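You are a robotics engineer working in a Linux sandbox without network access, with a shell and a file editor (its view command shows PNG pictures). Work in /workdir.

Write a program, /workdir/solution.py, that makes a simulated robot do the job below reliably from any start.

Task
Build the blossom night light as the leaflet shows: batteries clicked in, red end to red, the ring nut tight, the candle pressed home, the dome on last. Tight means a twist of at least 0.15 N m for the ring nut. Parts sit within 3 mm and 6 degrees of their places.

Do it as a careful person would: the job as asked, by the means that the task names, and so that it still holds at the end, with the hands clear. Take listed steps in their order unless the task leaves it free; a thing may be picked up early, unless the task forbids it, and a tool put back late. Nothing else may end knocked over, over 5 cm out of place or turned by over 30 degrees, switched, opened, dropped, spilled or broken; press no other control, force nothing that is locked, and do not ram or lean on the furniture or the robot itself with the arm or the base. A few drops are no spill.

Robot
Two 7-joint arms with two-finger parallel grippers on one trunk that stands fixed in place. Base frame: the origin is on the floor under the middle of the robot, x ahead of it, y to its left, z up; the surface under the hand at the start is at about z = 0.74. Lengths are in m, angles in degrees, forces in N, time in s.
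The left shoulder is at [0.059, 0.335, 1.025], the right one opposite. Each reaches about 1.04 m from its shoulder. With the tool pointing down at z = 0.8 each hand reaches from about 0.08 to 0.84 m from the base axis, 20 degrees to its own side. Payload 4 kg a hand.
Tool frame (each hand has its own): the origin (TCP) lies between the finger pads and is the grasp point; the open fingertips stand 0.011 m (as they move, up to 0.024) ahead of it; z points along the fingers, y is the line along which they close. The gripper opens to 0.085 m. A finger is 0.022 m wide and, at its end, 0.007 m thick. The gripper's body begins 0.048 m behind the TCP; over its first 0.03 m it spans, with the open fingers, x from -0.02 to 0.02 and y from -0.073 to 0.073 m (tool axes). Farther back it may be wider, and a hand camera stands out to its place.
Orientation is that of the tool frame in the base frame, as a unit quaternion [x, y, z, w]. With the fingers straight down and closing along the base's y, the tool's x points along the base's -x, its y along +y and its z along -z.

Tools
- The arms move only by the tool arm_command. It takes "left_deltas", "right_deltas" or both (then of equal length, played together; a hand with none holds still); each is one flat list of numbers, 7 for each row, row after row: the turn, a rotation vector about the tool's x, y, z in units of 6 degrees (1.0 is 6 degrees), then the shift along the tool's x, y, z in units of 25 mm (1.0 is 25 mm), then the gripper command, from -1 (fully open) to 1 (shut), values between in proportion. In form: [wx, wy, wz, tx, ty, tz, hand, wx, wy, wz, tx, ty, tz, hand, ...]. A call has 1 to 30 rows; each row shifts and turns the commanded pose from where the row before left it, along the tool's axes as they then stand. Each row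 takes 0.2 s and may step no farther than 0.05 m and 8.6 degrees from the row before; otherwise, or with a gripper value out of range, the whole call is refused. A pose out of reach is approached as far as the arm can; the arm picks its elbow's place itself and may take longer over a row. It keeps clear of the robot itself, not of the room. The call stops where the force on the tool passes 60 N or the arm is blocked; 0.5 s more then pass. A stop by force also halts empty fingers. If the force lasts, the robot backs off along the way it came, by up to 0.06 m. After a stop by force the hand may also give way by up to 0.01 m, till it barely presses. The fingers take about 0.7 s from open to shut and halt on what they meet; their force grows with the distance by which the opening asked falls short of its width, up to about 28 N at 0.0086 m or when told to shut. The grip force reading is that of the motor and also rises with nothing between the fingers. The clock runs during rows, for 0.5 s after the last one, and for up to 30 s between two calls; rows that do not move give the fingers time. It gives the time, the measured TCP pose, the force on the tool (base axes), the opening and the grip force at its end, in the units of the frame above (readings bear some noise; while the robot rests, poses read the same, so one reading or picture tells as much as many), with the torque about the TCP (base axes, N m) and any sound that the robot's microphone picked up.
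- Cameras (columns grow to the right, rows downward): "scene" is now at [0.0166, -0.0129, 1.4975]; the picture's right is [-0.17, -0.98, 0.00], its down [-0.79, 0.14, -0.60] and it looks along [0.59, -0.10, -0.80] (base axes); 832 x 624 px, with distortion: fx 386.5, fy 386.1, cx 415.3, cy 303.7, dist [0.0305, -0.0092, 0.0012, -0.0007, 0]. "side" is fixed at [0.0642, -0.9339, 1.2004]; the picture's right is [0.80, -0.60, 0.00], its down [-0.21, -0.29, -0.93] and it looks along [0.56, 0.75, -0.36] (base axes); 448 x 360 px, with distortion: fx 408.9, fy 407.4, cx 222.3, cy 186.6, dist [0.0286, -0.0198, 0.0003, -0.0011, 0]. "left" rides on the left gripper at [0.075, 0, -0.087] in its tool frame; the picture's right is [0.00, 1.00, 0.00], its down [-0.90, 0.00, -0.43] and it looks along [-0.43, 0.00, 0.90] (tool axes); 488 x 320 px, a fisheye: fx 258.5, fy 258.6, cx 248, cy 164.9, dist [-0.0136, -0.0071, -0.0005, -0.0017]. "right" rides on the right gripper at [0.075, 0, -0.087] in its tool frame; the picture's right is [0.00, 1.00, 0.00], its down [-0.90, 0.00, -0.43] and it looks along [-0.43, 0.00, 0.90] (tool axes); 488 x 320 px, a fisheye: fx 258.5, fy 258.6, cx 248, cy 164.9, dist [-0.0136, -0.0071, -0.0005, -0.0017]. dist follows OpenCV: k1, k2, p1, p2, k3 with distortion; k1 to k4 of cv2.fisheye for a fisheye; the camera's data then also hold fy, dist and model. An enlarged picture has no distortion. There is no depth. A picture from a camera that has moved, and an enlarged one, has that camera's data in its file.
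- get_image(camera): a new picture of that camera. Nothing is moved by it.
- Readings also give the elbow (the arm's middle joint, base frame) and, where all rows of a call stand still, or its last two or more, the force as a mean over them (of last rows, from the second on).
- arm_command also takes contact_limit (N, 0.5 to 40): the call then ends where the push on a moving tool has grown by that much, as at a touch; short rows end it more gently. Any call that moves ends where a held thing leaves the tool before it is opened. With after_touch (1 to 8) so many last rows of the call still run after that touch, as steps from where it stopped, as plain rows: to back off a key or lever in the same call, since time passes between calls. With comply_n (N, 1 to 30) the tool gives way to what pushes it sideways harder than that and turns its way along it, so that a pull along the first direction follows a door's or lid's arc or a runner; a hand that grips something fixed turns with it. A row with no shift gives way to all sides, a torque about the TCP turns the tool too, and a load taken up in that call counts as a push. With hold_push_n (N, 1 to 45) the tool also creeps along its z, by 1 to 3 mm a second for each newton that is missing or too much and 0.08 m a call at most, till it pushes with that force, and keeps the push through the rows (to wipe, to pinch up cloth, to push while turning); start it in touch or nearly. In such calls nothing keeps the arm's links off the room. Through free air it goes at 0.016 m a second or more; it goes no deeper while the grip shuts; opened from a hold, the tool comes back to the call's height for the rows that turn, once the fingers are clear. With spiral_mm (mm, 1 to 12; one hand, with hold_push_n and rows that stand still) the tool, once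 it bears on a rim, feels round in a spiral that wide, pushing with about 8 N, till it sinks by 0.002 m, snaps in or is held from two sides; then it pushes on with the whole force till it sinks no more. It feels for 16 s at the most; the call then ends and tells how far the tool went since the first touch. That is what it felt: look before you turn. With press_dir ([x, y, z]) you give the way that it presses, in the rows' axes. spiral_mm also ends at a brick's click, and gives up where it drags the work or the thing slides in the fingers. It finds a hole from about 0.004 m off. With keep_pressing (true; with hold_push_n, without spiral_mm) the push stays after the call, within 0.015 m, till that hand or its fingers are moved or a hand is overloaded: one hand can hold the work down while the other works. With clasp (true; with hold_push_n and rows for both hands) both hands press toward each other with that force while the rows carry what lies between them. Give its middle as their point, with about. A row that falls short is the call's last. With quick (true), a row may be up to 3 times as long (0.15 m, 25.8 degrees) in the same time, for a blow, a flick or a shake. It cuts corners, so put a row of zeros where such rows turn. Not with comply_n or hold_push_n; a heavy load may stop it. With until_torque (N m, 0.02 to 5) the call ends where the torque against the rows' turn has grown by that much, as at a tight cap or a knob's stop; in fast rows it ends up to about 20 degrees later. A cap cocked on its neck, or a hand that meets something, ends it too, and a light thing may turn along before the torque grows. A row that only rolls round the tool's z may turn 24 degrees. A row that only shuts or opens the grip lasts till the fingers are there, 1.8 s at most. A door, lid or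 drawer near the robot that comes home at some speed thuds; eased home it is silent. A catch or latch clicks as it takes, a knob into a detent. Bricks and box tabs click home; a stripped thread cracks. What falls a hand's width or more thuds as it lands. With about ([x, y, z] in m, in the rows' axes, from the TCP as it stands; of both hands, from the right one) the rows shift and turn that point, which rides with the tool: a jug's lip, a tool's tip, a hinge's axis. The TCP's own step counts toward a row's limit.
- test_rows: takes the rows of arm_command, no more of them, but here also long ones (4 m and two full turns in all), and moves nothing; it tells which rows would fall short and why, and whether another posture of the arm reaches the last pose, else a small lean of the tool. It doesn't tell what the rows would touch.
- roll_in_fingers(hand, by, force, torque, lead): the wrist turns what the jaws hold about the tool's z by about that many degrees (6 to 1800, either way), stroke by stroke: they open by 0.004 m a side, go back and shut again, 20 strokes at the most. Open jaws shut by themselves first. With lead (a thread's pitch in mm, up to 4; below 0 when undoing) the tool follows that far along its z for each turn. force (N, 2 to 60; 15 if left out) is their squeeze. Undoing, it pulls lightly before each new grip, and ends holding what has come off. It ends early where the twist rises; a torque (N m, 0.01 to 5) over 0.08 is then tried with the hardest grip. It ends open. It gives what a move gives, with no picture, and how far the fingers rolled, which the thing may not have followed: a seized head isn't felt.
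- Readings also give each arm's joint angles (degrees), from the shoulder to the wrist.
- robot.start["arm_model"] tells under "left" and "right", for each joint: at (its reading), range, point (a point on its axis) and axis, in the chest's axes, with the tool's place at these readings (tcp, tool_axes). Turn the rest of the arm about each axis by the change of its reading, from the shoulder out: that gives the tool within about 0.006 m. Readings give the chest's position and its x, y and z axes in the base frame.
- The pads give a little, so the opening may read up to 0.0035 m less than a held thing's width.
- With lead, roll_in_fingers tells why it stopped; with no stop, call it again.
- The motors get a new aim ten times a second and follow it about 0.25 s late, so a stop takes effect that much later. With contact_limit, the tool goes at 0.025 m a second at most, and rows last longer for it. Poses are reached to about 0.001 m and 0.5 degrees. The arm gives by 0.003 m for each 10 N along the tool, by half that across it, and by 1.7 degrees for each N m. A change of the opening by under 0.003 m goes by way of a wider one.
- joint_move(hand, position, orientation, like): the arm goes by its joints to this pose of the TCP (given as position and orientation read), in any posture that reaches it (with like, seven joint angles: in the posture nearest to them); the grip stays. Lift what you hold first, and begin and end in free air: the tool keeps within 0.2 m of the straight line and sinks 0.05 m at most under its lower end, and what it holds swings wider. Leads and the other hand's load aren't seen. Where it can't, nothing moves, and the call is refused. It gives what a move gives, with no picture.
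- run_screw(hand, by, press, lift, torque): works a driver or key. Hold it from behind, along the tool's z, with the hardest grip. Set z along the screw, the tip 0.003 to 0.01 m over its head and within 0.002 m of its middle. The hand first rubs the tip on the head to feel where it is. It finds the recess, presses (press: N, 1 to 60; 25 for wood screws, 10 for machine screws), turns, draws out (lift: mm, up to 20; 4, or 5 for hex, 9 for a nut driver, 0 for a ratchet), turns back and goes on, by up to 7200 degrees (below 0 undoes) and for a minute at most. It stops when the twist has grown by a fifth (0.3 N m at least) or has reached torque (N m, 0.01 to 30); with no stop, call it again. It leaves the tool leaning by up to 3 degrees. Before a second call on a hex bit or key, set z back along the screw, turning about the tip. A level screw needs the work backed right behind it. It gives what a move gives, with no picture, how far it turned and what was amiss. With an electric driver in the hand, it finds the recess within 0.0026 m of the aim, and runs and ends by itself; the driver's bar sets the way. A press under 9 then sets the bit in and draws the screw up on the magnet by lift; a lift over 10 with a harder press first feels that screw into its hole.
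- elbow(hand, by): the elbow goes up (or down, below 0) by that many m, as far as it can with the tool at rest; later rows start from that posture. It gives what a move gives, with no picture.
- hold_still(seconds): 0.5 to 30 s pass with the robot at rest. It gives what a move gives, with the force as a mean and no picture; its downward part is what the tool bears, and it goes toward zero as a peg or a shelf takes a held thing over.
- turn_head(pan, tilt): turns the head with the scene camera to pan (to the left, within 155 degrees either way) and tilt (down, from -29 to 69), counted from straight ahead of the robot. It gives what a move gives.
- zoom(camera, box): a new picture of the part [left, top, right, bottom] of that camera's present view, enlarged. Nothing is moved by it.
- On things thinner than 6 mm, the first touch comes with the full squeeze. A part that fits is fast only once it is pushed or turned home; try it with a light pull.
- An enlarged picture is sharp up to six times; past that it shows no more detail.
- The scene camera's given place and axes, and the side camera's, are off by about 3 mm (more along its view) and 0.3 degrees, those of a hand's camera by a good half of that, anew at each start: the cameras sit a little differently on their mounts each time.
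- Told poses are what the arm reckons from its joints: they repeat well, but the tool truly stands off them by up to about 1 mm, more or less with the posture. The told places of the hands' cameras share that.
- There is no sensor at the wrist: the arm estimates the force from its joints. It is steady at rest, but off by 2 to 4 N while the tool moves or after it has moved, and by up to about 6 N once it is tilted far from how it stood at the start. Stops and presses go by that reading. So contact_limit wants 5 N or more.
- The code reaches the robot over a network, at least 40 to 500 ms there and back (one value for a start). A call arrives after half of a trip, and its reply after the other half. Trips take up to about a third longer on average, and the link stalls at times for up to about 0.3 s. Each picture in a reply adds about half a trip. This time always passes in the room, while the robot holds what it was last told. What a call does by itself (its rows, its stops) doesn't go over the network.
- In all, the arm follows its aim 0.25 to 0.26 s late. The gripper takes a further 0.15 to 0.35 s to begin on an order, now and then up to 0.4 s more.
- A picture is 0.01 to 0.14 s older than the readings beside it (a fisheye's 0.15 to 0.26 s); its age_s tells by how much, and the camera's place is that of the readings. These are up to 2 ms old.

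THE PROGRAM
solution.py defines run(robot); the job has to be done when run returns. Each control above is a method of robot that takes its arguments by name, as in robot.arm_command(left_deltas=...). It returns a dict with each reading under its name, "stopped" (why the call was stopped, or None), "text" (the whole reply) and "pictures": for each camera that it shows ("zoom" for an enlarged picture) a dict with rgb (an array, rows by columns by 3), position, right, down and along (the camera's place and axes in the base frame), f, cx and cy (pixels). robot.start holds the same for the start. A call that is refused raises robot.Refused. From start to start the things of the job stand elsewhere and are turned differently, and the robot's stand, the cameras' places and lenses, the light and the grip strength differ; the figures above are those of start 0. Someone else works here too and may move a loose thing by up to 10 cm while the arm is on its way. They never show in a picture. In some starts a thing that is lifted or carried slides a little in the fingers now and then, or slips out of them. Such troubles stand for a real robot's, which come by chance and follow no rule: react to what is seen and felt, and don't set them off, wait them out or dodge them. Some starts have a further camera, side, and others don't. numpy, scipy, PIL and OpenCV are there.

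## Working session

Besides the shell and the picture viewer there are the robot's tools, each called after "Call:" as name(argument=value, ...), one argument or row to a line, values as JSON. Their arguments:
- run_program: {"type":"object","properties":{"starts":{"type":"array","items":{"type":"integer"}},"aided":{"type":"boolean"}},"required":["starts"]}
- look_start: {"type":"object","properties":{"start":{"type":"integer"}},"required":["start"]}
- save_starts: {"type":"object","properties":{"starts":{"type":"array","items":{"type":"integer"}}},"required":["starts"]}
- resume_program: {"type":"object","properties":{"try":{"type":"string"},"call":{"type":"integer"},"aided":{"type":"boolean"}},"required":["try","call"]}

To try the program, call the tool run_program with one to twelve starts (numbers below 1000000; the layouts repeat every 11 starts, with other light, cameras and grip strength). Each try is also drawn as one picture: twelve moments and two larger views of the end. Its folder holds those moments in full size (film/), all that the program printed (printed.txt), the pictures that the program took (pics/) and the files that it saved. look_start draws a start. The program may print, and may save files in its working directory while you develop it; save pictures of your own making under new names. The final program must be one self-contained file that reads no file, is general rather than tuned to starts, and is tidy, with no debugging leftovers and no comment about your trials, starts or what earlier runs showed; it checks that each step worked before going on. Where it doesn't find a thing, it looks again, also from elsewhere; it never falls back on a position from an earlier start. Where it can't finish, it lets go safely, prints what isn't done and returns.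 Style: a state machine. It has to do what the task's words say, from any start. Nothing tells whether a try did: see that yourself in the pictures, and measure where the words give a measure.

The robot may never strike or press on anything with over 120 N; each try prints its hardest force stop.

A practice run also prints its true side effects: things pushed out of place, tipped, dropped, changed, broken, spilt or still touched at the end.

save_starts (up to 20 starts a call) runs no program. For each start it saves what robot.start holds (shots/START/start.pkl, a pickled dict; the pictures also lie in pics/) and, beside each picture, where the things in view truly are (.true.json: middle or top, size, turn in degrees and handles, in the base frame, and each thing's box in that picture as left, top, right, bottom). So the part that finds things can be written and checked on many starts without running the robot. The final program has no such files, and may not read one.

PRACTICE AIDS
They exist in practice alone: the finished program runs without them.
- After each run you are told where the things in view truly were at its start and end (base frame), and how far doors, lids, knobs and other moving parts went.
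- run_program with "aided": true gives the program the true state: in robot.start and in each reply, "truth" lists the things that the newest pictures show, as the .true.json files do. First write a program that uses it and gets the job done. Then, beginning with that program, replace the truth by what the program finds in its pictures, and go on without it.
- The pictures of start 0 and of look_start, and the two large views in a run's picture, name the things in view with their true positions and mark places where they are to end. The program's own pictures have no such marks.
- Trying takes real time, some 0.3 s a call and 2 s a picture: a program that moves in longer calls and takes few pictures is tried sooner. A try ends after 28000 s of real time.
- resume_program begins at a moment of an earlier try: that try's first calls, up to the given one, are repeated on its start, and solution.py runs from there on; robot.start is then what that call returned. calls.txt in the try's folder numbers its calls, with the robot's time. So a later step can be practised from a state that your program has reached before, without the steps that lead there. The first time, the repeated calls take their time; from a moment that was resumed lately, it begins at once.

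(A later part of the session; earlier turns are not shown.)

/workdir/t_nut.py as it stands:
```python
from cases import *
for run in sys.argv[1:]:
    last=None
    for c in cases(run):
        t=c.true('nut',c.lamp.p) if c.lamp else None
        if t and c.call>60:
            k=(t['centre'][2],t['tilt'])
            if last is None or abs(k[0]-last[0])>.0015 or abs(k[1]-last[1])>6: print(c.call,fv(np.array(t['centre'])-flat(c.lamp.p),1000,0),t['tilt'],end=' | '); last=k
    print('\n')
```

```bash
cd /workdir; for s in 61 63; do grep 'TEST\|!!!\|joints' runs/026_start$s/log.txt | cut -c1-110 | head -28; echo; done; for s in 64 66; do grep -n '!!!\|COCKED\|===' runs/026_start$s/log.txt | cut -c1-100|tail -n +3; done; python3 t_nut.py 026_start64 026_start66; grep -n -A14 "for j, d in" nuttest.py | cut -c1-120
```

```text
!!! Hitch('the fingers did not close on the deck')
TEST flip
TEST into
joints [ 14.6  37.2 -24.4 144.8   8.6 -52.9  -7.4]
TEST out of [ 90.8   6.3  50.8 116.7  -3.   27.6  -4.7] True
joints [-37.1  26.8  10.7  71.4  -4.9  81.7   6.9]
TEST into
TEST out of [  73.6   41.9   75.9   80.8  136.4  -98.  -124.6] True
joints [-38.2  26.7   8.8  71.5  -3.9  81.5   6.2]
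TEST into
TEST out of [ 43.9  33.8  22.1  67.6 146.  -97.2 -17.3] True
joints [-38.4  26.9   8.3  71.1  -3.7  81.9   5.7]
TEST into
TEST out of [  51.1   28.1   77.4  106.4  118.4  -71.3 -124.1] True
!!! Hitch('the left arm finds no way out of its posture')
!!! Hitch('the left arm finds no way out of its posture')

TEST flip
TEST into
joints [ 17.9  46.9 -23.5 144.9   6.2 -62.4  -3.2]
TEST out of [  45.9   30.9  -28.7   82.6 -135.1  -83.7   61.8] True
joints [-37.1  26.9  10.4  71.2  -4.6  81.9   6.5]
TEST into
TEST out of [  73.8   42.1   76.4   80.7  136.1  -98.4 -124.8] True
joints [-38.   27.    8.8  71.   -3.9  82.    6. ]
TEST into
TEST out of [ 43.1  33.3  20.6  67.9 146.7 -96.4 -18.1] True
joints [-38.6  27.2   7.9  70.7  -3.5  82.2   5.6]
TEST into
TEST out of [  51.3   28.    77.4  106.5  118.2  -71.1 -124.4] True
!!! Hitch('the right arm finds no way out of its posture')
!!! Hitch('the right arm finds no way out of its posture')

144:=== tighten at 114s call 65
166:COCKED True [695.4 -134.1 841.2]
187:!!! Hitch('the ring nut sat askew on the post')
188:=== recover at 181s call 100
212:=== tighten at 186s call 108
213:=== fit_nut at 186s call 108
242:=== tighten at 214s call 124
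263:COCKED False [694.6 -131.1 832.2]
434:COCKED False [696.0 -127.8 829.8]
436:=== finish at 322s call 220
175:=== tighten at 168s call 83
187:!!! Hitch('the fingers did not close on the ring nut')
188:=== recover at 180s call 91
213:=== tighten at 191s call 100
214:=== fit_nut at 191s call 100
230:!!! Hitch('the fingers did not close on the nut')
231:=== recover at 216s call 110
256:=== fit_nut at 225s call 119
287:=== tighten at 260s call 137
308:COCKED False [640.6 -210.5 832.9]
868:!!! Hitch('the ring nut did not catch the thread that way up')
869:=== recover at 650s call 426
893:=== tighten at 658s call 434
894:=== fit_nut at 658s call 434
924:=== tighten at 696s call 451
945:COCKED False [634.4 -225.3 832.5]
1111:COCKED False [630.0 -228.5 829.5]
1113:=== finish at 817s call 545
67 [3 1 806] 35 | 76 [1 1 807] 24 | 103 [-94 -125 745] 0 | 119 [-1 0 843] 0 | 125 [-0 -0 802] 0 | 147 [2 -0 800] 0 | 171 [1 -1 798] 0 | 

68 [-281 178 745] 0 | 77 [-0 0 842] 0 | 85 [2 6 806] 36 | 95 [2 3 807] 90 | 114 [-6 40 785] 180 | 131 [1 1 841] 180 | 138 [1 2 805] 165 | 160 [-0 -1 798] 180 | 429 [-273 234 745] 0 | 446 [1 0 842] 0 | 452 [2 1 802] 0 | 474 [0 0 800] 0 | 500 [1 2 798] 0 | 

14:        for j, d in (([78.8, 50.2, 48.1, 134.0, 44.9, -36.8, -65.2], 30), ([73.9, 72.6, 77.2, 80.7, 135.6, -98.8, -12
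15-            try:
16-                self.park(self.other(arm)); self.park(arm)
17-                arm.EASY_POSTURE = vec(*j) - vec(0, d, 0, 0, 0, 0, 0)
18-                log('TEST into'); arm.untangle()
19-            except Hitch as e: log('!!!', repr(e))
20-            del arm.EASY_POSTURE
21-            try:
22-                if j[0] == 78.8:
23-                    arm.move(Pose(vec(.412, .016, .85), arm.pose.R)); log('joints', arm.joints)
24-                    arm.move(Pose(vec(.412, .016, .85), tool_rotation(-35, -32))); arm.move(Pose(vec(.412, .016, 1.02
25-                log('TEST out of', arm.joints, arm.held is not None); arm.untangle(); log('joints', arm.joints)
26-            except Hitch as e: log('!!!', repr(e))
27-        return State.DONE
28-    if mode == 'flip':
```

```bash
cd /workdir; grep -A22 'TEST out of \[  51' runs/026_start61/log.txt | sed 's/posi.*like/like/; s/\(\.[0-9]\)[0-9]*/\1/g; s/orie.*//' | cut -c1-170;  grep -A6 'TEST out of \[  73\|TEST out of \[ 43' runs/026_start61/log.txt | sed 's/posi.*like/like/; s/\(\.[0-9]\)[0-9]*/\1/g; s/orie.*//' | cut -c1-170
```

```text
TEST out of [  51.1   28.1   77.4  106.4  118.4  -71.3 -124.1] True
  #107 229s l0 [745.3 429.8 1130.1] f-11 l60 op32.0 F[2 -3 2] j7 27,27,-92/-49 handleft like[28.8, 27.8, 60.3, 97.5, 87.8, -32.9, -91.5] 
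  #108 233s l0 [722.6 753.5 1310.7] f35 l82 op32.0 F[1 -2 2] j7 -38,27,-91/81 handleft like[-38.0, 27.0, 9.0, 71.0, 89.4, -31.4, -91.9] 
!!! Hitch('the left arm finds no way out of its posture')
!!! Hitch('the left arm finds no way out of its posture')
TEST out of [  73.6   41.9   75.9   80.8  136.4  -98.  -124.6] True
  #89 172s l0 [866.4 467.5 1240.1] f-54 l79 op32.0 F[1 -2 2] j7 17,34,-55/-70 handleft like[17.7, 34.4, 42.4, 75.9, 66.2, -8.0, -59.3] 
  #90 176s l0 [631.2 770.6 1136.2] f21 l53 op32.0 F[0 -1 1] j7 -10,31,-24/-46 handleft like[-10.4, 30.6, 25.0, 73.5, 29.1, 37.3, -24.5] 
  #91 179s l0 [426.9 675.8 1047.4] f40 l1 op32.0 F[2 -2 1] j7 -38,27,6/-11 handleft like[-38.0, 27.0, 9.0, 71.0, -4.0, 82.0, 6.0] 
joints [-38.2  26.7   8.8  71.5  -3.9  81.5   6.2]
  #92 180s l3 [430.3 669.7 1029.8] f40 l0 op32.0 F[-0 -0 1] j7 -37,27,6/-12  
TEST into
--
TEST out of [ 43.9  33.8  22.1  67.6 146.  -97.2 -17.3] True
  #98 200s l0 [723.0 -22.3 1184.1] f-147 l62 op32.0 F[1 -0 1] j7 23,32,-11/151 handleft like[23.4, 32.0, 18.8, 68.4, 108.5, -52.4, -11.4] 
  #99 203s l0 [884.9 278.7 1292.9] f-100 l82 op32.0 F[0 -2 2] j7 8,31,-7/11 handleft like[7.9, 30.7, 16.2, 69.1, 80.3, -18.6, -7.0] 
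  #100 206s l0 [698.7 818.9 1326.6] f-61 l85 op32.0 F[1 -2 1] j7 -38,27,-7/-166 handleft like[-38.0, 27.0, 9.0, 71.0, 80.1, -18.7, -6.7] 
  #101 208s l0 [611.7 915.2 1299.4] f-32 l80 op32.0 F[0 -2 2] j7 -37,27,-8/-22 handleft like[-37.7, 27.0, 9.4, 71.0, 59.0, 6.3, -3.5] 
  #102 213s l0 [428.0 675.4 1047.0] f41 l0 op32.0 F[-0 -1 1] j7 -38,27,6/-11 handleft like[-38.0, 27.0, 9.0, 71.0, -4.0, 82.0, 6.0] 
joints [-38.4  26.9   8.3  71.1  -3.7  81.9   5.7]
```

```bash
cd /workdir && ls && wc -l src/* && grep -n "def untangle" -A62 src/f_robot.py
```

```text
build.py
cases.pkl
cases.py
col.py
dev.py
e1.py
e2.py
e3.py
e4.py
e5.py
e6.py
e_edit1.py
e_edit10.py
e_edit11.py
e_edit12.py
e_edit13.py
e_edit14.py
e_edit15.py
e_edit16.py
e_edit17.py
e_edit2.py
e_edit3.py
e_edit4.py
e_edit5.py
e_edit6.py
e_edit7.py
e_edit8.py
e_edit9.py
inj.py
lay.py
lg.sh
lib.py
log.txt
mont.py
mos.py
nud.py
nuttest.py
ov.py
pic.py
pics
pl.sh
runs
shots
solution.py
src
src_019
src_021
src_022
src_023
start0
sub.py
t1.py
t_b.py
t_batt.py
t_can.py
t_can2.py
t_col.py
t_deck.py
t_dome.py
t_dome2.py
t_dome3.py
t_drop.py
t_f56.py
t_fall.py
t_held.py
t_hs.py
t_hs2.py
t_inh.py
t_j.py
t_j2.py
t_lamp.py
t_load.py
t_m56.py
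t_map.py
t_meas.py
t_non.py
t_nut.py
t_nz.py
t_op.py
t_p2.py
t_plan.py
t_post.py
t_push.py
t_rack.py
t_rim.py
t_shape.py
t_show.py
t_slip.py
t_sur.py
t_sur2.py
t_tight.py
t_x.py
v
   115 src/a_geom.py
    90 src/b_shapes.py
   243 src/c_vision.py
   326 src/d_find.py
   124 src/e_room.py
   330 src/f_robot.py
   215 src/g_plan.py
   335 src/h_bench.py
   657 src/i_job.py
  2435 total
283:    def untangle(self):
284-        """Rises and swings to an easy posture, in stages where there is no way for the whole."""
285-        if self.pose.p[2] < 1:
286-            self.move(self.pulled_in(self.pose + Z * (1.02 - self.pose.p[2])))
287-        whole, arm, wrist = np.ones(7), np.arange(7) < 4, np.arange(7) >= 4
288-        for _ in range(8):
289-            if self.swing_to(self.EASY_POSTURE):
290-                return
291-            way = self.EASY_POSTURE - self.joints
292-            stages = [way * part * share for part in (whole, arm, wrist) for share in (1, 0.5, 0.25)]
293-            if not any(self.swing_to(self.joints + stage) for stage in stages[1:] if norm(stage) > 10):
294-                break
295-        raise Hitch(f'the {self.name} arm finds no way out of its posture')
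296-
297-    def clear_sight(self, eye, point):
298-        """Raises the elbow if it is in the way of a camera's sight of a point."""
299-        if norm(cross(self.readings[self.name + '_elbow'] - eye, unit(point - eye))) < 0.11:
300-            self.readings.update(self.robot.elbow(hand=self.name, by=0.06))
301-
302-    def move(self, target, step=0.02, **options):
303-        return self.command(self.line(self.pose, target, step), **options)
304-
305-    def shift(self, offset, step=0.02, **options):
306-        return self.move(self.pose + offset, step, **options)
307-
308-    def lift(self, height):
309-        """Goes straight up, gently at first, and inward only where the reach demands it."""
310-        clear = self.pose + Z * min(height, 0.02)
311-        rows = self.line(self.pose, clear, 0.007)
312-        if height > 0.02:
313-            rows += self.line(clear, self.pulled_in(self.pose + Z * height), 0.02)
314-        if self.command(rows):
315-            raise Hitch(f'the {self.name} hand could not rise')
316-
317-    def grip(self, opening):
318-        self.asked = opening
319-        self.command([self.pose])
320-
321-    def release(self, extra=7 * MM):
322-        self.held = None
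323-        self.grip(min(self.opening + extra, 0.085))
324-
325-    def press(self, force, spiral=0):
326-        """Pushes straight down, feeling round for a hole if a spiral's width is given."""
327-        down = [float(value) for value in -Z @ self.pose.R]
328-        self.command([self.pose] * (2 if spiral else 8), hold_push_n=force, press_dir=down, spiral_mm=spiral)
329-
330-
```

```bash
cd /workdir && cat src/f_robot.py
```

```text
# -------------------------------------------------------------------------------------------- arms and cameras

class Hitch(Exception):
    """A step did not go as planned."""


class Impasse(Exception):
    """A step failed in a way that trying again cannot mend."""


class Camera:
    """One camera with its colour balance and the correction of its place on its mount."""

    def __init__(self, robot, name, picture, mount=lambda: Pose(np.zeros(3)), hides=list):
        self.robot, self.name, self.mount, self.hides = robot, name, mount, hides
        self.fisheye = picture.get('model') == 'fisheye'
        self.error = Pose(np.zeros(3))
        self.nominal = View(picture['rgb'], mount().inverse() @ self.told(picture), picture['f'],
                            [picture['cx'], picture['cy']])
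        self.balance = np.ones(3, np.float32)

    @staticmethod
    def told(picture):
        axes = np.column_stack([picture[axis] for axis in ('right', 'down', 'along')])
        return Pose(np.array(picture['position'], float), Rotation.from_matrix(axes).as_matrix())

    def balance_on(self, views, spots):
        """Takes the commonest pale tint that the views show at spots of the table for grey, from these views on."""
        samples = []
        for view in views:
            columns, rows = view.project(spots[view.shows(spots)]).astype(int).T
            samples += list(blur(view.rgb, 2)[rows, columns][~view.outline(view.hidden, 8)[rows, columns]])
        tints = np.array([sample / sample[1] for sample in samples
                          if max(0.15, 0.7 * sample.max()) < sample.min() and max(sample * self.balance) < 0.96])
        if len(tints) > 20:
            commonest = max(tints[::5], key=lambda tint: np.sum(np.abs(tints - tint).max(1) < 0.012))
            tint = tints[np.abs(tints - commonest).max(1) < 0.02].mean(0)
            self.balance *= tint
            for view in views:
                view.rgb /= tint

    def pixels(self, points):
        """About where points are in the camera's whole picture."""
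        local = (self.mount() @ self.nominal.pose).inverse()(points)
        off_axis = np.maximum(np.hypot(local[..., :1], local[..., 1:2]), 1e-9)
        angle = np.arctan2(off_axis, local[..., 2:])
        spread = angle if self.fisheye else np.tan(np.minimum(angle, 1.5))
        return self.nominal.centre + self.nominal.focal * spread * local[..., :2] / off_axis

    def look(self, point, radius):
        """An enlarged picture of the surroundings of a point."""
        width, height = self.nominal.size
        half = self.nominal.focal * np.arctan2(radius, norm(point - (self.mount() @ self.nominal.pose).p))
        half = np.minimum(vec(half * (1 if self.fisheye else width / height), half), (width / 2, height / 2))
        middle = np.clip(self.pixels(point), half, (width, height) - half)
        box = [int(edge) for edge in (*(middle - half), *(middle + half))]
        picture = self.robot.zoom(camera=self.name, box=box)['pictures']['zoom']
        rgb = np.maximum(picture['rgb'], 1).astype(np.float32) / 255 / self.balance
        view = View(rgb, self.told(picture), picture['f'], [picture['cx'], picture['cy']])
        view.mount, view.told, view.hidden = self.mount(), view.pose, self.hides()
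        view.pose = self.corrected(view, self.error)
        return view

    def corrected(self, view, error):
        frame = view.mount @ self.nominal.pose
        return frame @ error @ frame.inverse() @ view.told

    def calibrate(self, sightings, target=None):
        """Finds the mount's error from (view, points, pixels) triples. With a target, the points are in its frame
        and its place on the table is found as well and returned."""
        def unpack(values):
            error = Pose(values[:3] * 2 * MM, cv2.Rodrigues(np.radians(values[3:6] * 0.25))[0])
            place = target.turned(turn(Z, values[8])) + flat(values[6:8] * 5 * MM) if target else Pose(np.zeros(3))
            return error, place

        def misfit(values):
            error, place = unpack(values)
            errors = [values]
            for view, points, pixels in sightings:
                view.pose = self.corrected(view, error)
                scale = norm(place(points).mean(0) - view.pose.p) / view.focal / (0.3 * MM)
                errors.append((view.project(place(points)) - pixels).ravel() * scale)
            return np.concatenate(errors)

        values = optimize.least_squares(misfit, np.zeros(9), loss='soft_l1').x
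        if np.median(np.abs(misfit(values)[9:])) > 4 or np.abs(values[:6]).max() > 8:
            raise Hitch(f'the pictures of the {self.name} camera do not agree')
        self.error, place = unpack(values)
        return place


class Arm:
    """One arm: where it can go, and moving it there."""

    ROLL_LIMIT = 150
    EASY_POSTURE = vec(-38, 27, 9, 71, -4, 82, 6)

    def __init__(self, robot, name, readings):
        self.robot, self.name, self.readings = robot, name, readings
        self.side = 1 if name == 'left' else -1
        self.model = {key: np.array(value) for key, value in robot.start['arm_model'][name].items()}
        self.chest = Pose(np.array(robot.start['chest position']), np.array(robot.start['chest axes']).T)
        self.shoulder, elbow, wrist, tcp = self.chest([*self.model['point'][1::2], self.model['tcp']])
        self.upper, self.fore, self.hand = norm(elbow - self.shoulder), norm(wrist - elbow), norm(tcp - wrist)
        self.asked = 0.085
        self.held = None
        self.sounds = ''
        self.snags = []  # tool poses at which something went wrong
        picture = robot.start.get('pictures', {}).get(name) or robot.get_image(camera=name)['pictures'][name]
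        self.camera = Camera(robot, name, picture, lambda: self.pose, lambda: self.fingers)

    @property
    def pose(self):
        return Pose(np.array(self.readings[self.name + '_position']),
                    Rotation.from_quat(self.readings[self.name + '_orientation']).as_matrix())

    @property
    def opening(self):
        return self.readings[self.name + '_opening']

    @property
    def joints(self):
        return np.array(self.readings[self.name + '_joint angles'])

    @property
    def roll(self):
        return self.side * self.joints[6]

    @property
    def tangled(self):
        """Whether the upper arm has swung past the vertical or the wrist has flipped, which winds up the joints."""
        swivel, lean, *_, wrist, _ = self.joints
        return abs(swivel) > 110 or lean < 0 or wrist < 0

    @property
    def fingers(self):
        return [self.pose(piece) for piece in finger_pieces(self.opening + (2 * MM if self.held else 0))]

    @property
    def load(self):
        return hull_of(self.held.kind, self.pose @ self.held.pose) if self.held else []

    @property
    def load_has_slid(self):
        return abs(self.opening - self.held.closed) > 0.4 * MM

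    def pose_at(self, joints):
        tool = Pose(self.model['tcp'], self.model['tool_axes'].T)
        for i in reversed(range(7)):
            tool = tool.turned(turn(self.model['axis'][i], joints[i] - self.model['at'][i]), self.model['point'][i])
        return self.chest @ tool

    def slack(self, pose):
        """How much farther the wrist could be from the shoulder."""
        return self.upper + self.fore - norm(pose.p - pose.axis * self.hand - self.shoulder)

    def forearm(self, pose):
        span = pose.p - pose.axis * self.hand - self.shoulder
        length = min(norm(span), self.upper + self.fore - MM)
        along = (self.upper ** 2 - self.fore ** 2 + length ** 2) / (2 * length)
        outward = turn(span, -20 * self.side) @ unit(cross(cross(span, Z), span))
        return unit(unit(span) * (length - along) - outward * np.sqrt(max(self.upper ** 2 - along ** 2, 0)))

    def roll_at(self, pose):
        """About the angle of the last joint at a pose, counted about the tool's z."""
        return wrap(90 - heading(cross(pose.axis, self.forearm(pose)) @ pose.R))

    def comfort(self, pose):
        """A cost for standing at a pose, or None where the arm cannot."""
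        slack, wrist = self.slack(pose), flat(pose.p - pose.axis * self.hand)
        near_body = wrist[0] < 0.15 or norm(wrist - vec(0.19, -0.37 * self.side, 0)) < 0.25
        if near_body or not 6 * MM < slack < 0.45:
            return None
        forearm, roll = self.forearm(pose), abs(self.roll_at(pose))
        bent_down = cross(forearm, pose.axis) @ cross(Z, forearm) > 0
        if roll > self.ROLL_LIMIT or not bent_down or not 28 < between(forearm, pose.axis) < 110:
            return None
        return max(0, 1 - slack / 0.025) + max(0, roll - 120) / 40

    def pulled_in(self, pose):
        """The pose, drawn level toward the shoulder or with the wrist unbent as far as is needed to reach it."""
        for _ in range(60):
            forearm = self.forearm(pose)
            if self.slack(pose) < 8 * MM:
                pose = pose + unit(flat(self.shoulder - pose.p + pose.axis * self.hand)) * 5 * MM
            elif between(forearm, pose.axis) > 113:
                pose = pose.turned(turn(cross(pose.axis, forearm), 1))
            else:
                break
        return pose

    @contextlib.contextmanager
    def trying(self, tool):
        """Notes a tool pose as one to avoid if the work there goes wrong."""
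        try:
            yield
        except Hitch:
            self.snags.append(tool)
            raise

    def command(self, poses, **options):
        """Moves the tool through poses, one row each. Returns why it stopped early, or None."""
        options = {name: value for name, value in options.items() if value}
        grip = float(np.clip(1 - 2 * self.asked / 0.085, -1, 1))
        steps = [a.inverse() @ b for a, b in zip([self.pose] + poses, poses)]
        rows = [[*np.degrees(cv2.Rodrigues(step.R)[0].ravel()) / 6, *step.p / 0.025, grip] for step in steps]
        for first in range(0, len(rows), 30):
            deltas = {self.name + '_deltas': [float(value) for row in rows[first:first + 30] for value in row]}
            reply = self.robot.arm_command(**deltas, **options)
            self.readings.update(reply)
            self.sounds += ' '.join(line for line in reply['text'].split('\n') if 'heard' in line)
            if self.held and (self.opening < self.held.width - 8 * MM or 'left the tool' in reply['text']):
                lost, self.held = self.held, None
                raise Hitch(f'the {lost.kind} left the fingers')
            if reply['stopped'] or 'out of reach' in reply['text']:
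                return reply['stopped'] or 'out of reach'
        return None

    def line(self, start, end, step):
        """Rows along a straight line."""
        spin = cv2.Rodrigues(end.R @ start.R.T)[0].ravel()
        count = max(1, int(np.ceil(max(norm(end.p - start.p) / step, np.degrees(norm(spin)) / 8))))
        return [start.turned(cv2.Rodrigues(spin * k)[0]) + (end.p - start.p) * k
                for k in np.arange(1, count + 1) / count]

    def rolling(self, start, angle, step=23.0, advance=0.0):
        """Rows that roll the tool about its own z."""
        count = int(np.ceil(abs(angle) / step))
        return [start.turned(turn(start.axis, angle * k)) + start.axis * advance * k
                for k in np.arange(1, count + 1) / max(count, 1)]

    def sweep(self, start, end, step):
        """Rows from one pose to another that roll the way round which the last joint allows."""
        def base(k):
            return start.turned(turn(cross(start.axis, end.axis) + 1e-9, k * lean)) + (end.p - start.p) * k

        lean = between(start.axis, end.axis)
        drift = np.unwrap(np.radians([self.roll_at(base(k)) for k in np.linspace(0, 1, 8)]))
        arrival = self.roll + np.degrees(drift[-1] - drift[0])
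        spin = heading(end.R[:, 0] @ base(1).R)
        spin += 360 * round((self.roll_at(end) - arrival - spin) / 360)
        count = max(1, int(np.ceil(max(norm(end.p - start.p) / step, lean / 6))))
        during = np.clip(spin, *vec(-1, 1) * count * np.sqrt(8.2 ** 2 - (lean / count) ** 2))
        before = spin - during if abs(self.roll) > abs(self.roll_at(end)) else 0
        rows = self.rolling(start, before)
        rows += [base(k).turned(turn(base(k).axis, before + during * k)) for k in np.arange(1, count + 1) / count]
        return rows + self.rolling(rows[-1], spin - during - before)

    def travel(self, target, room):
        """Goes to a pose over the top of whatever is in the way."""
        start = self.pose
        points = np.vstack([outside(round(opening, 3)) for opening in {max(self.asked, self.opening), self.opening}])
        if self.held:
            points = np.vstack([points] + pieces_of(self.held.kind, self.held.pose))
        wanted = 8 * MM + min(0.25 * norm(flat(target.p - start.p)), 17 * MM)
        for height in np.arange(max(start.p[2], target.p[2]), 1.25, 0.015):
            rise, fall = (self.pulled_in(Pose(level(pose.p, height), pose.R)) for pose in (start, target))
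            route = self.sweep(rise, fall, 0.035 if self.held else 0.048)
            if all(room.clearance(pose(points)) > wanted for pose in [rise] + route):
                break
        else:
            raise Hitch('no free way for the hand')
        rows = route if rise.is_near(start, 0.1 * MM, 0.05) else self.line(start, rise, 0.025) + [rise] + route
        if not fall.is_near(target, 0.1 * MM, 0.05):
            rows += [fall] + self.line(fall, target, 0.025)
        stopped = self.command(rows)
        if not stopped and not self.pose.is_near(target, 2.5 * MM, 2):
            stopped = self.move(target)
        if stopped or not self.pose.is_near(target, 4 * MM, 4):
            raise Hitch(f'the {self.name} arm did not get where it was sent ({stopped})')

    def swing_to(self, joints):
        """Goes to a posture, unless the tool would end low or the robot finds no way. Returns whether it did."""
        tool = self.pose_at(joints)
        with contextlib.suppress(self.robot.Refused):
            if tool.p[2] > 0.96:
                self.readings.update(self.robot.joint_move(
                    hand=self.name, position=tool.p.tolist(), like=joints.tolist(),
                    orientation=Rotation.from_matrix(tool.R).as_quat().tolist()))
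                return True
        return False

    def untangle(self):
        """Rises and swings to an easy posture, in stages where there is no way for the whole."""
        if self.pose.p[2] < 1:
            self.move(self.pulled_in(self.pose + Z * (1.02 - self.pose.p[2])))
        whole, arm, wrist = np.ones(7), np.arange(7) < 4, np.arange(7) >= 4
        for _ in range(8):
            if self.swing_to(self.EASY_POSTURE):
                return
            way = self.EASY_POSTURE - self.joints
            stages = [way * part * share for part in (whole, arm, wrist) for share in (1, 0.5, 0.25)]
            if not any(self.swing_to(self.joints + stage) for stage in stages[1:] if norm(stage) > 10):
                break
        raise Hitch(f'the {self.name} arm finds no way out of its posture')

    def clear_sight(self, eye, point):
        """Raises the elbow if it is in the way of a camera's sight of a point."""
        if norm(cross(self.readings[self.name + '_elbow'] - eye, unit(point - eye))) < 0.11:
            self.readings.update(self.robot.elbow(hand=self.name, by=0.06))

    def move(self, target, step=0.02, **options):
        return self.command(self.line(self.pose, target, step), **options)

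    def shift(self, offset, step=0.02, **options):
        return self.move(self.pose + offset, step, **options)

    def lift(self, height):
        """Goes straight up, gently at first, and inward only where the reach demands it."""
        clear = self.pose + Z * min(height, 0.02)
        rows = self.line(self.pose, clear, 0.007)
        if height > 0.02:
            rows += self.line(clear, self.pulled_in(self.pose + Z * height), 0.02)
        if self.command(rows):
            raise Hitch(f'the {self.name} hand could not rise')

    def grip(self, opening):
        self.asked = opening
        self.command([self.pose])

    def release(self, extra=7 * MM):
        self.held = None
        self.grip(min(self.opening + extra, 0.085))

    def press(self, force, spiral=0):
        """Pushes straight down, feeling round for a hole if a spiral's width is given."""
        down = [float(value) for value in -Z @ self.pose.R]
        self.command([self.pose] * (2 if spiral else 8), hold_push_n=force, press_dir=down, spiral_mm=spiral)
```

```bash
cd /workdir && cat src/i_job.py | head -340
```

```text
# ----------------------------------------------------------------------------------------------------- the job

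NUT_START, NUT_SEAT, THREAD_PITCH = 56.5 * MM, 52 * MM, 1.5 * MM
NUT_WIDTH, NUT_HEIGHT = GRIPS['nut'][1] * MM, 11 * MM
# The wrist's turn for one grip, how far the nut surely runs free, and by when it has to be tight (degrees).
STROKE, FREE_TURN, MOST_TURN = 300, 720, 2100
CANDLE_SEAT = 52.5 * MM
# Where a pick or the dome is tried round the aim (mm): toward the hand's camera and sideways.
PROBES = ((0, 0), (2, 0), (-2, 0), (0, 2), (0, -2), (4, 0), (-4, 0))


class State(enum.Enum):
    PREPARE = 'finding the parts'
    BATTERIES = 'clicking in the batteries'
    DECK = 'setting the deck on the base'
    NUT = 'setting the ring nut on the post'
    TIGHTEN = 'tightening the ring nut'
    CANDLE = 'pressing the candle home'
    LEAVES = 'planting the leaves'
    BLOSSOMS = 'planting the blossoms'
    INSPECT = 'checking the picks'
    DOME = 'setting the dome on'
    DONE = 'done'


class Job(Bench):
    """The steps of the leaflet, one state each."""

    MAX_HITCHES = 8  # in a row, with no further part fitted

    def __init__(self, robot):
        super().__init__(robot)
        self.troubles = (Hitch, robot.Refused, ValueError, cv2.error)
        self.screwed = 0.0
        self.plan = None
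        self.setbacks = 0

    def run(self):
        steps = {
            State.PREPARE: self.prepare, State.BATTERIES: self.fit_battery, State.DECK: self.fit_deck,
            State.NUT: self.fit_nut, State.TIGHTEN: self.tighten, State.CANDLE: self.fit_candle,
            State.LEAVES: self.fit_leaf, State.BLOSSOMS: self.fit_blossom, State.INSPECT: self.inspect,
            State.DOME: self.fit_dome,
        }
        state, hitches, troubled, most_fitted = State.PREPARE, 0, False, 0
        while state is not State.DONE and hitches <= self.MAX_HITCHES:
            try:
                if troubled:
                    self.recover()
                state, troubled = steps[state](), False
            except Impasse as trouble:
                print(f'While {state.value}: {trouble}')
                break
            except self.troubles as trouble:
                print(f'While {state.value}: {trouble}')
                hitches, troubled = hitches + 1, True
            if len(self.fitted) > most_fitted:
                hitches, most_fitted = 0, len(self.fitted)
                for arm in self.arms:
                    arm.snags.clear()
        self.finish()
        states = list(State)
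        undone = [left.value for left in states[states.index(state):-1]]
        print('Not done: ' + ', '.join(undone) + '.' if undone else 'The night light is built.')

    def recover(self):
        """Gets the hands clear and looks at the table again. A part that keeps failing is laid down for a new grip."""
        for arm in self.arms:
            self.withdraw(arm)
        self.survey()
        self.setbacks += 1
        for arm in self.arms:
            if arm.held and self.setbacks > 1:
                self.lay_down(arm)
                self.survey()
        if not any(arm.held for arm in self.arms):
            self.clear_lamp()

    def clear_lamp(self):
        """Takes parts that have fallen onto the lamp off it, after the picks that stand in the way of that."""
        for thing in [t for t in self.loose if t.lying and norm(flat(t.middle - self.lamp.p)) < 0.08]:
            while not self.fetch(thing, self.table_stops(thing)):
                self.unplant_near(thing)
            self.rest_at_stop(self.plan)

    def unplant_near(self, fallen):
        """Moves the planted pick that is nearest to a fallen part to the rack."""
        planted = {slot: Thing(t.kind, self.lamp @ t.pose) for slot, t in self.fitted.items() if t.kind in PICKS}
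        for slot in sorted(planted, key=lambda slot: norm(flat(planted[slot].middle - fallen.middle)))[:3]:
            home = self.fitted.pop(slot)
            self.loose.append(planted[slot])
            if self.fetch(planted[slot], self.rack_stops(planted[slot])):
                return self.rest_at_stop(self.plan)
            self.fitted[slot] = home
            self.loose.pop()
        self.nudge(fallen)
        raise Hitch(f'no hand can grip the {fallen.kind} on the lamp')

    def finish(self):
        for arm in self.arms:
            try:
                self.withdraw(arm)
                if arm.held:
                    self.lay_down(arm)
                self.park(arm)
            except self.troubles as trouble:
                print(f'While clearing the {arm.name} hand: {trouble}')

    @staticmethod
    def withdraw(arm):
        if not arm.held and arm.asked < max(arm.opening - 2 * MM, MM):
            arm.release()
        if arm.pose.p[2] < 0.93:
            with contextlib.suppress(Hitch):
                arm.lift(0.06)

    def lay_down(self, arm):
        """Sets what a hand holds on a free spot of the table."""
        part = arm.pose @ arm.held.pose
        lowest = Thing(arm.held.kind, part).lowest
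        spots = self.free_spots(0.1 if arm.held.kind in ('deck', 'dome') else 0.06) or self.free_spots(0.04)
        for spot in sorted(spots, key=lambda spot: norm(spot - vec(0.5, 0.15 * arm.side, TABLE))):
            facing = heading(spot - arm.shoulder) - heading(arm.pose.R[:, 0])
            tool = arm.pose.turned(turn(Z, facing), part.p) + level(spot - part.p, TABLE - lowest)
            cost = standing_cost(arm, tool, (arm.opening + 7 * MM,), Z * 0.04, self.room())
            if cost is not None and cost < 10:
                with arm.trying(tool):
                    self.go(arm, tool + Z * 0.04)
                    self.lower(arm, tool, 0.015, past=3 * MM)
                self.let_go(arm)
                return
        raise Hitch(f'there is no room to lay the {arm.held.kind} down')

    # ---- getting a part to where it goes

    def free_spots(self, radius):
        room, disc = self.room(), lathe((2, radius / MM - 25), (2, radius / MM / 3))
        return [spot for spot in self.bare_spots(radius, 0.03) if room.clearance(spot + disc) > 25 * MM]

    def rack_stops(self, thing):
        """The free holes of the rack in which a pick can wait for a better grip or for the other hand."""
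        if thing.kind not in PICKS or 'rack' not in self.boards:
            return []
        rack, shoulder = self.boards['rack'], self.nearest_arm(self.lamp.p).shoulder
        others = [other for other in self.loose if other is not thing or not thing.lying]
        return [Place('rack', Pose(hole - Z * PICK_DEPTH), True, 52, cost=8 * norm(rack(hole) - shoulder))
                for hole in RACK_HOLES if all(norm(flat(other.middle - rack(hole))) > 0.045 for other in others)]

    def table_stops(self, thing):
        """Places on the table where a part can wait, the most promising first."""
        if not thing.lying and thing.kind != 'nut':
            return []
        rotation = turn(Y, 95 if thing.inverted else MARKS[thing.kind].lean)
        corners = np.vstack(pieces_of(thing.kind, Pose(np.zeros(3), rotation)))
        centred = Pose(-level((corners.min(0) + corners.max(0)) / 2, corners[:, 2].min()), rotation)
        chosen = []
        for spot in sorted(self.free_spots(0.065) or self.free_spots(0.045), key=lambda spot: norm(spot - X * 0.45)):
            if len(chosen) < 4 and all(norm(spot - other) > 0.08 for other in chosen):
                chosen.append(spot)
        return [Place('room', upright(spot, yaw) @ centred, not thing.lying, 60)
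                for spot in chosen for yaw in ((180, 0, 90, 270) if thing.lying else (0,))]

    def plan_for(self, thing, places, arms, stay=None):
        """The best way to get a part to one of the places, or to a stop from which it gets there more easily."""
        room = self.room(without=thing)

        def best(part, goals, hands=self.arms, near=None):
            return best_plan(part, goals, hands, self.frames, room, near)

        def resting_at(stop):
            return settled(Thing(thing.kind, self.frames[stop.frame] @ stop.pose))

        def route(part, hands=self.arms, near=None):
            """The whole cost and the first leg of the way, straight or by the rack."""
            direct = best(part, places, hands, near)
            cost = direct.cost if direct else np.inf
            holes = self.rack_stops(thing) if cost > 9 else []
            while holes and (leg := best(part, holes, hands, near)):
                onward = best(resting_at(leg.place), places)
                if onward:
                    return (cost, direct) if cost < leg.cost + onward.cost else (leg.cost + onward.cost, leg)
                holes.remove(leg.place)
            return cost, direct

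        if not places or places[0].frame != 'lamp':
            return best(thing, places, arms, stay) if places else None
        total, plan = route(thing, arms, stay)
        for stop in self.table_stops(thing) if total > 28 else []:
            first = best(thing, [stop], arms, stay)
            rest = route(resting_at(stop))[0] if first else np.inf
            if rest < np.inf:
                return first if first.cost + rest < total else plan
        return plan

    def bring(self, places_by_kind):
        """Gets a part into a hand that can set it at one of the places for its kind. Returns the plan for that."""
        for _ in range(5):
            if not any(arm.held for arm in self.arms):
                self.take(places_by_kind)
            if self.plan.place.frame == 'lamp':
                return self.plan
            self.rest_at_stop(self.plan)
        raise Hitch('the part does not get to the lamp')

    def take(self, places_by_kind):
        if not any(thing.kind in places_by_kind for thing in self.loose):
            self.survey()
        if not any(thing.kind in places_by_kind for thing in self.loose):
            self.search(list(places_by_kind))
        owner = self.nearest_arm(self.lamp.p)
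        things = sorted((thing for thing in self.loose if thing.kind in places_by_kind),
                        key=lambda t: norm(t.middle - owner.shoulder) + t.lying * (t.kind in PICKS))
        if not any(self.fetch(thing, places_by_kind[thing.kind]) for thing in things):
            any(self.nudge(thing) for thing in things)
            raise Hitch(f'no hand can grip the {things[0].kind} where it is')

    def fetch(self, thing, places):
        """Measures a part and grips it for its way to one of the places. Returns False where there is no such way."""
        plan = self.plan_for(thing, places, self.arms)
        if plan is None and not thing.measured:
            self.measure_from_above(thing)
            plan = self.plan_for(thing, places, self.arms)
        for _ in range(2 if plan else 0):
            arm = plan.arm
            with arm.trying(plan.take):
                self.measure(arm, thing, plan.take + Z * 0.035 + plan.take.axis * -0.025)
            plan = self.plan_for(thing, places, [arm], plan.take) or self.plan_for(thing, places, self.arms)
            if plan is None or plan.arm is arm:
                break
        if plan:
            with plan.arm.trying(plan.take):
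                self.grip(thing, plan)
        return plan is not None

    def nudge(self, thing):
        """Pushes a part toward open space with shut fingers. Returns False where there is no room for that."""
        push = best_push(thing, self.arms, self.room(without=thing))
        if push:
            arm, start, end = push
            arm.asked = 0
            with arm.trying(start):
                self.go(arm, start + Z * 0.04)
                if arm.move(start, contact_limit=6) and not arm.pose.is_near(start, 3 * MM, 3):
                    raise Hitch(f'the hand met something on its way down beside the {thing.kind}')
            arm.snags += [start] * bool(arm.move(end, contact_limit=8))
            arm.shift(unit(start.p - end.p) * 3 * MM)
            arm.lift(0.05)
        return push is not None

    def grip(self, thing, plan):
        arm, grasp = plan.arm, plan.grasp
        arm.asked = grasp.opening
        self.go(arm, plan.take + jaws_up(plan.take) * 0.035, without=thing)
        if arm.move(plan.take, contact_limit=8) and norm(arm.pose.p - plan.take.p) > 2 * MM:
            raise Hitch(f'the hand met something on its way down to the {thing.kind}')
        arm.grip(0)
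        if thing.kind == 'nut':
            self.correct_nut_grip(arm)
        if not -5 * MM < arm.opening - grasp.width < 3.5 * MM:
            raise Hitch(f'the fingers did not close on the {thing.kind}')
        self.loose.remove(thing)
        arm.held, grasp.closed, self.plan, self.setbacks = grasp, arm.opening, plan, 0
        self.dome_taken |= thing.kind == 'dome'
        if thing.kind in PICKS and not thing.lying:
            grasp.pose = arm.pose.inverse() @ thing.pose
        else:
            grasp.pose = grasp.pose + (plan.take.p[2] - arm.pose.p[2]) * (Z @ arm.pose.R)
        self.watch_load(arm, 'gripped')
        arm.lift(0.045)

    @staticmethod
    def correct_nut_grip(arm):
        """Moves the fingers from the nut's corners, on which it would pivot, to its flats. A nut that stands on its
        edge is pushed over."""
        if arm.opening > NUT_WIDTH + 0.8 * MM:
            arm.release(10 * MM)
            arm.command(arm.rolling(arm.pose, -np.copysign(20, arm.roll)))
            arm.grip(0)
        elif 5 * MM < arm.opening < NUT_HEIGHT + 3 * MM:
            arm.release()
            arm.lift(0.02)
            arm.shift(arm.pose.R[:, 1] * 0.03, contact_limit=8)
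            raise Hitch('the ring nut stood on its edge')

    def put_pose(self, plan):
        """The tool pose that sets the part, as it now sits in the fingers, at its place."""
        frame, held = self.frames[plan.place.frame], plan.arm.held.pose
        goal, rotation = frame @ plan.place.pose, (frame @ plan.put).R
        if plan.grasp.kind == 'deck':
            rotation = goal.R @ held.R.T
        rotation = swing(rotation @ held.axis, goal.axis) @ rotation
        return Pose(goal.p - rotation @ held.p, rotation)

    def turn_put(self, plan):
        """Turns a plan's put about the vertical where the part has shifted in the fingers so that the hand would not
        reach it or would touch something. Returns whether it did."""
        frame, room = self.frames[plan.place.frame], self.room()

        def cost(tool):
            standing = standing_cost(plan.arm, tool, (plan.grasp.width + 5 * MM,), Z * plan.place.drop, room)
            return np.inf if standing is None else standing

        others = put_poses(plan.place, frame, plan.grasp) if cost(self.put_pose(plan)) > 10 else []
        best = min((tool for tool in others if cost(tool) < 10), key=cost, default=None)
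        if best:
            plan.put = frame.inverse() @ best
        return best is not None

    def approach(self, plan, height, since='carried'):
        """Carries the part over its place and measures both there. Returns the tool pose that sets it down."""
        arm, place, large = plan.arm, plan.place, plan.grasp.kind in ('deck', 'dome')
        if large and not self.glance_at_lamp(arm):
            self.park(arm)
            self.glance_at_lamp(arm)
        for first in (True, False):
            self.go(arm, self.put_pose(plan) + Z * height)
            if place.frame == 'lamp':
                self.watch_lamp(arm, 0 if large else 10)
            elif place.frame == 'rack':
                self.watch_rack(arm, self.boards['rack'](place.pose.p))
            view = self.watch_load(arm, since if first else 'sighted')
            if not (first and place.any_turn and self.turn_put(plan)):
                break
        tool = self.put_pose(plan)
        if view and plan.grasp.kind in PICKS and place.frame != 'room':
            hole = self.frames[place.frame](place.pose.p) + Z * PICK_DEPTH
            for pixel in hole_pixels(view, [hole])[1]:
                offset = view.at_height(pixel, hole[2]) - hole
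                tool += offset * (norm(offset) < 5 * MM)
        return tool

    @staticmethod
    def lower(arm, tool, clear, limit=6, past=0.0, step=0.004):
        """Comes down to a tool pose from a height over it, stopping at a touch. Returns the height that is left."""
        arm.sounds = ''
        if arm.move(tool + Z * clear, contact_limit=10) and not arm.pose.is_near(tool + Z * clear, 2 * MM, 2):
            raise Hitch(f'the {arm.held.kind} met something on its way down')
        arm.move(tool + -Z * past, step, contact_limit=limit)
        return arm.pose.p[2] - tool.p[2]
```

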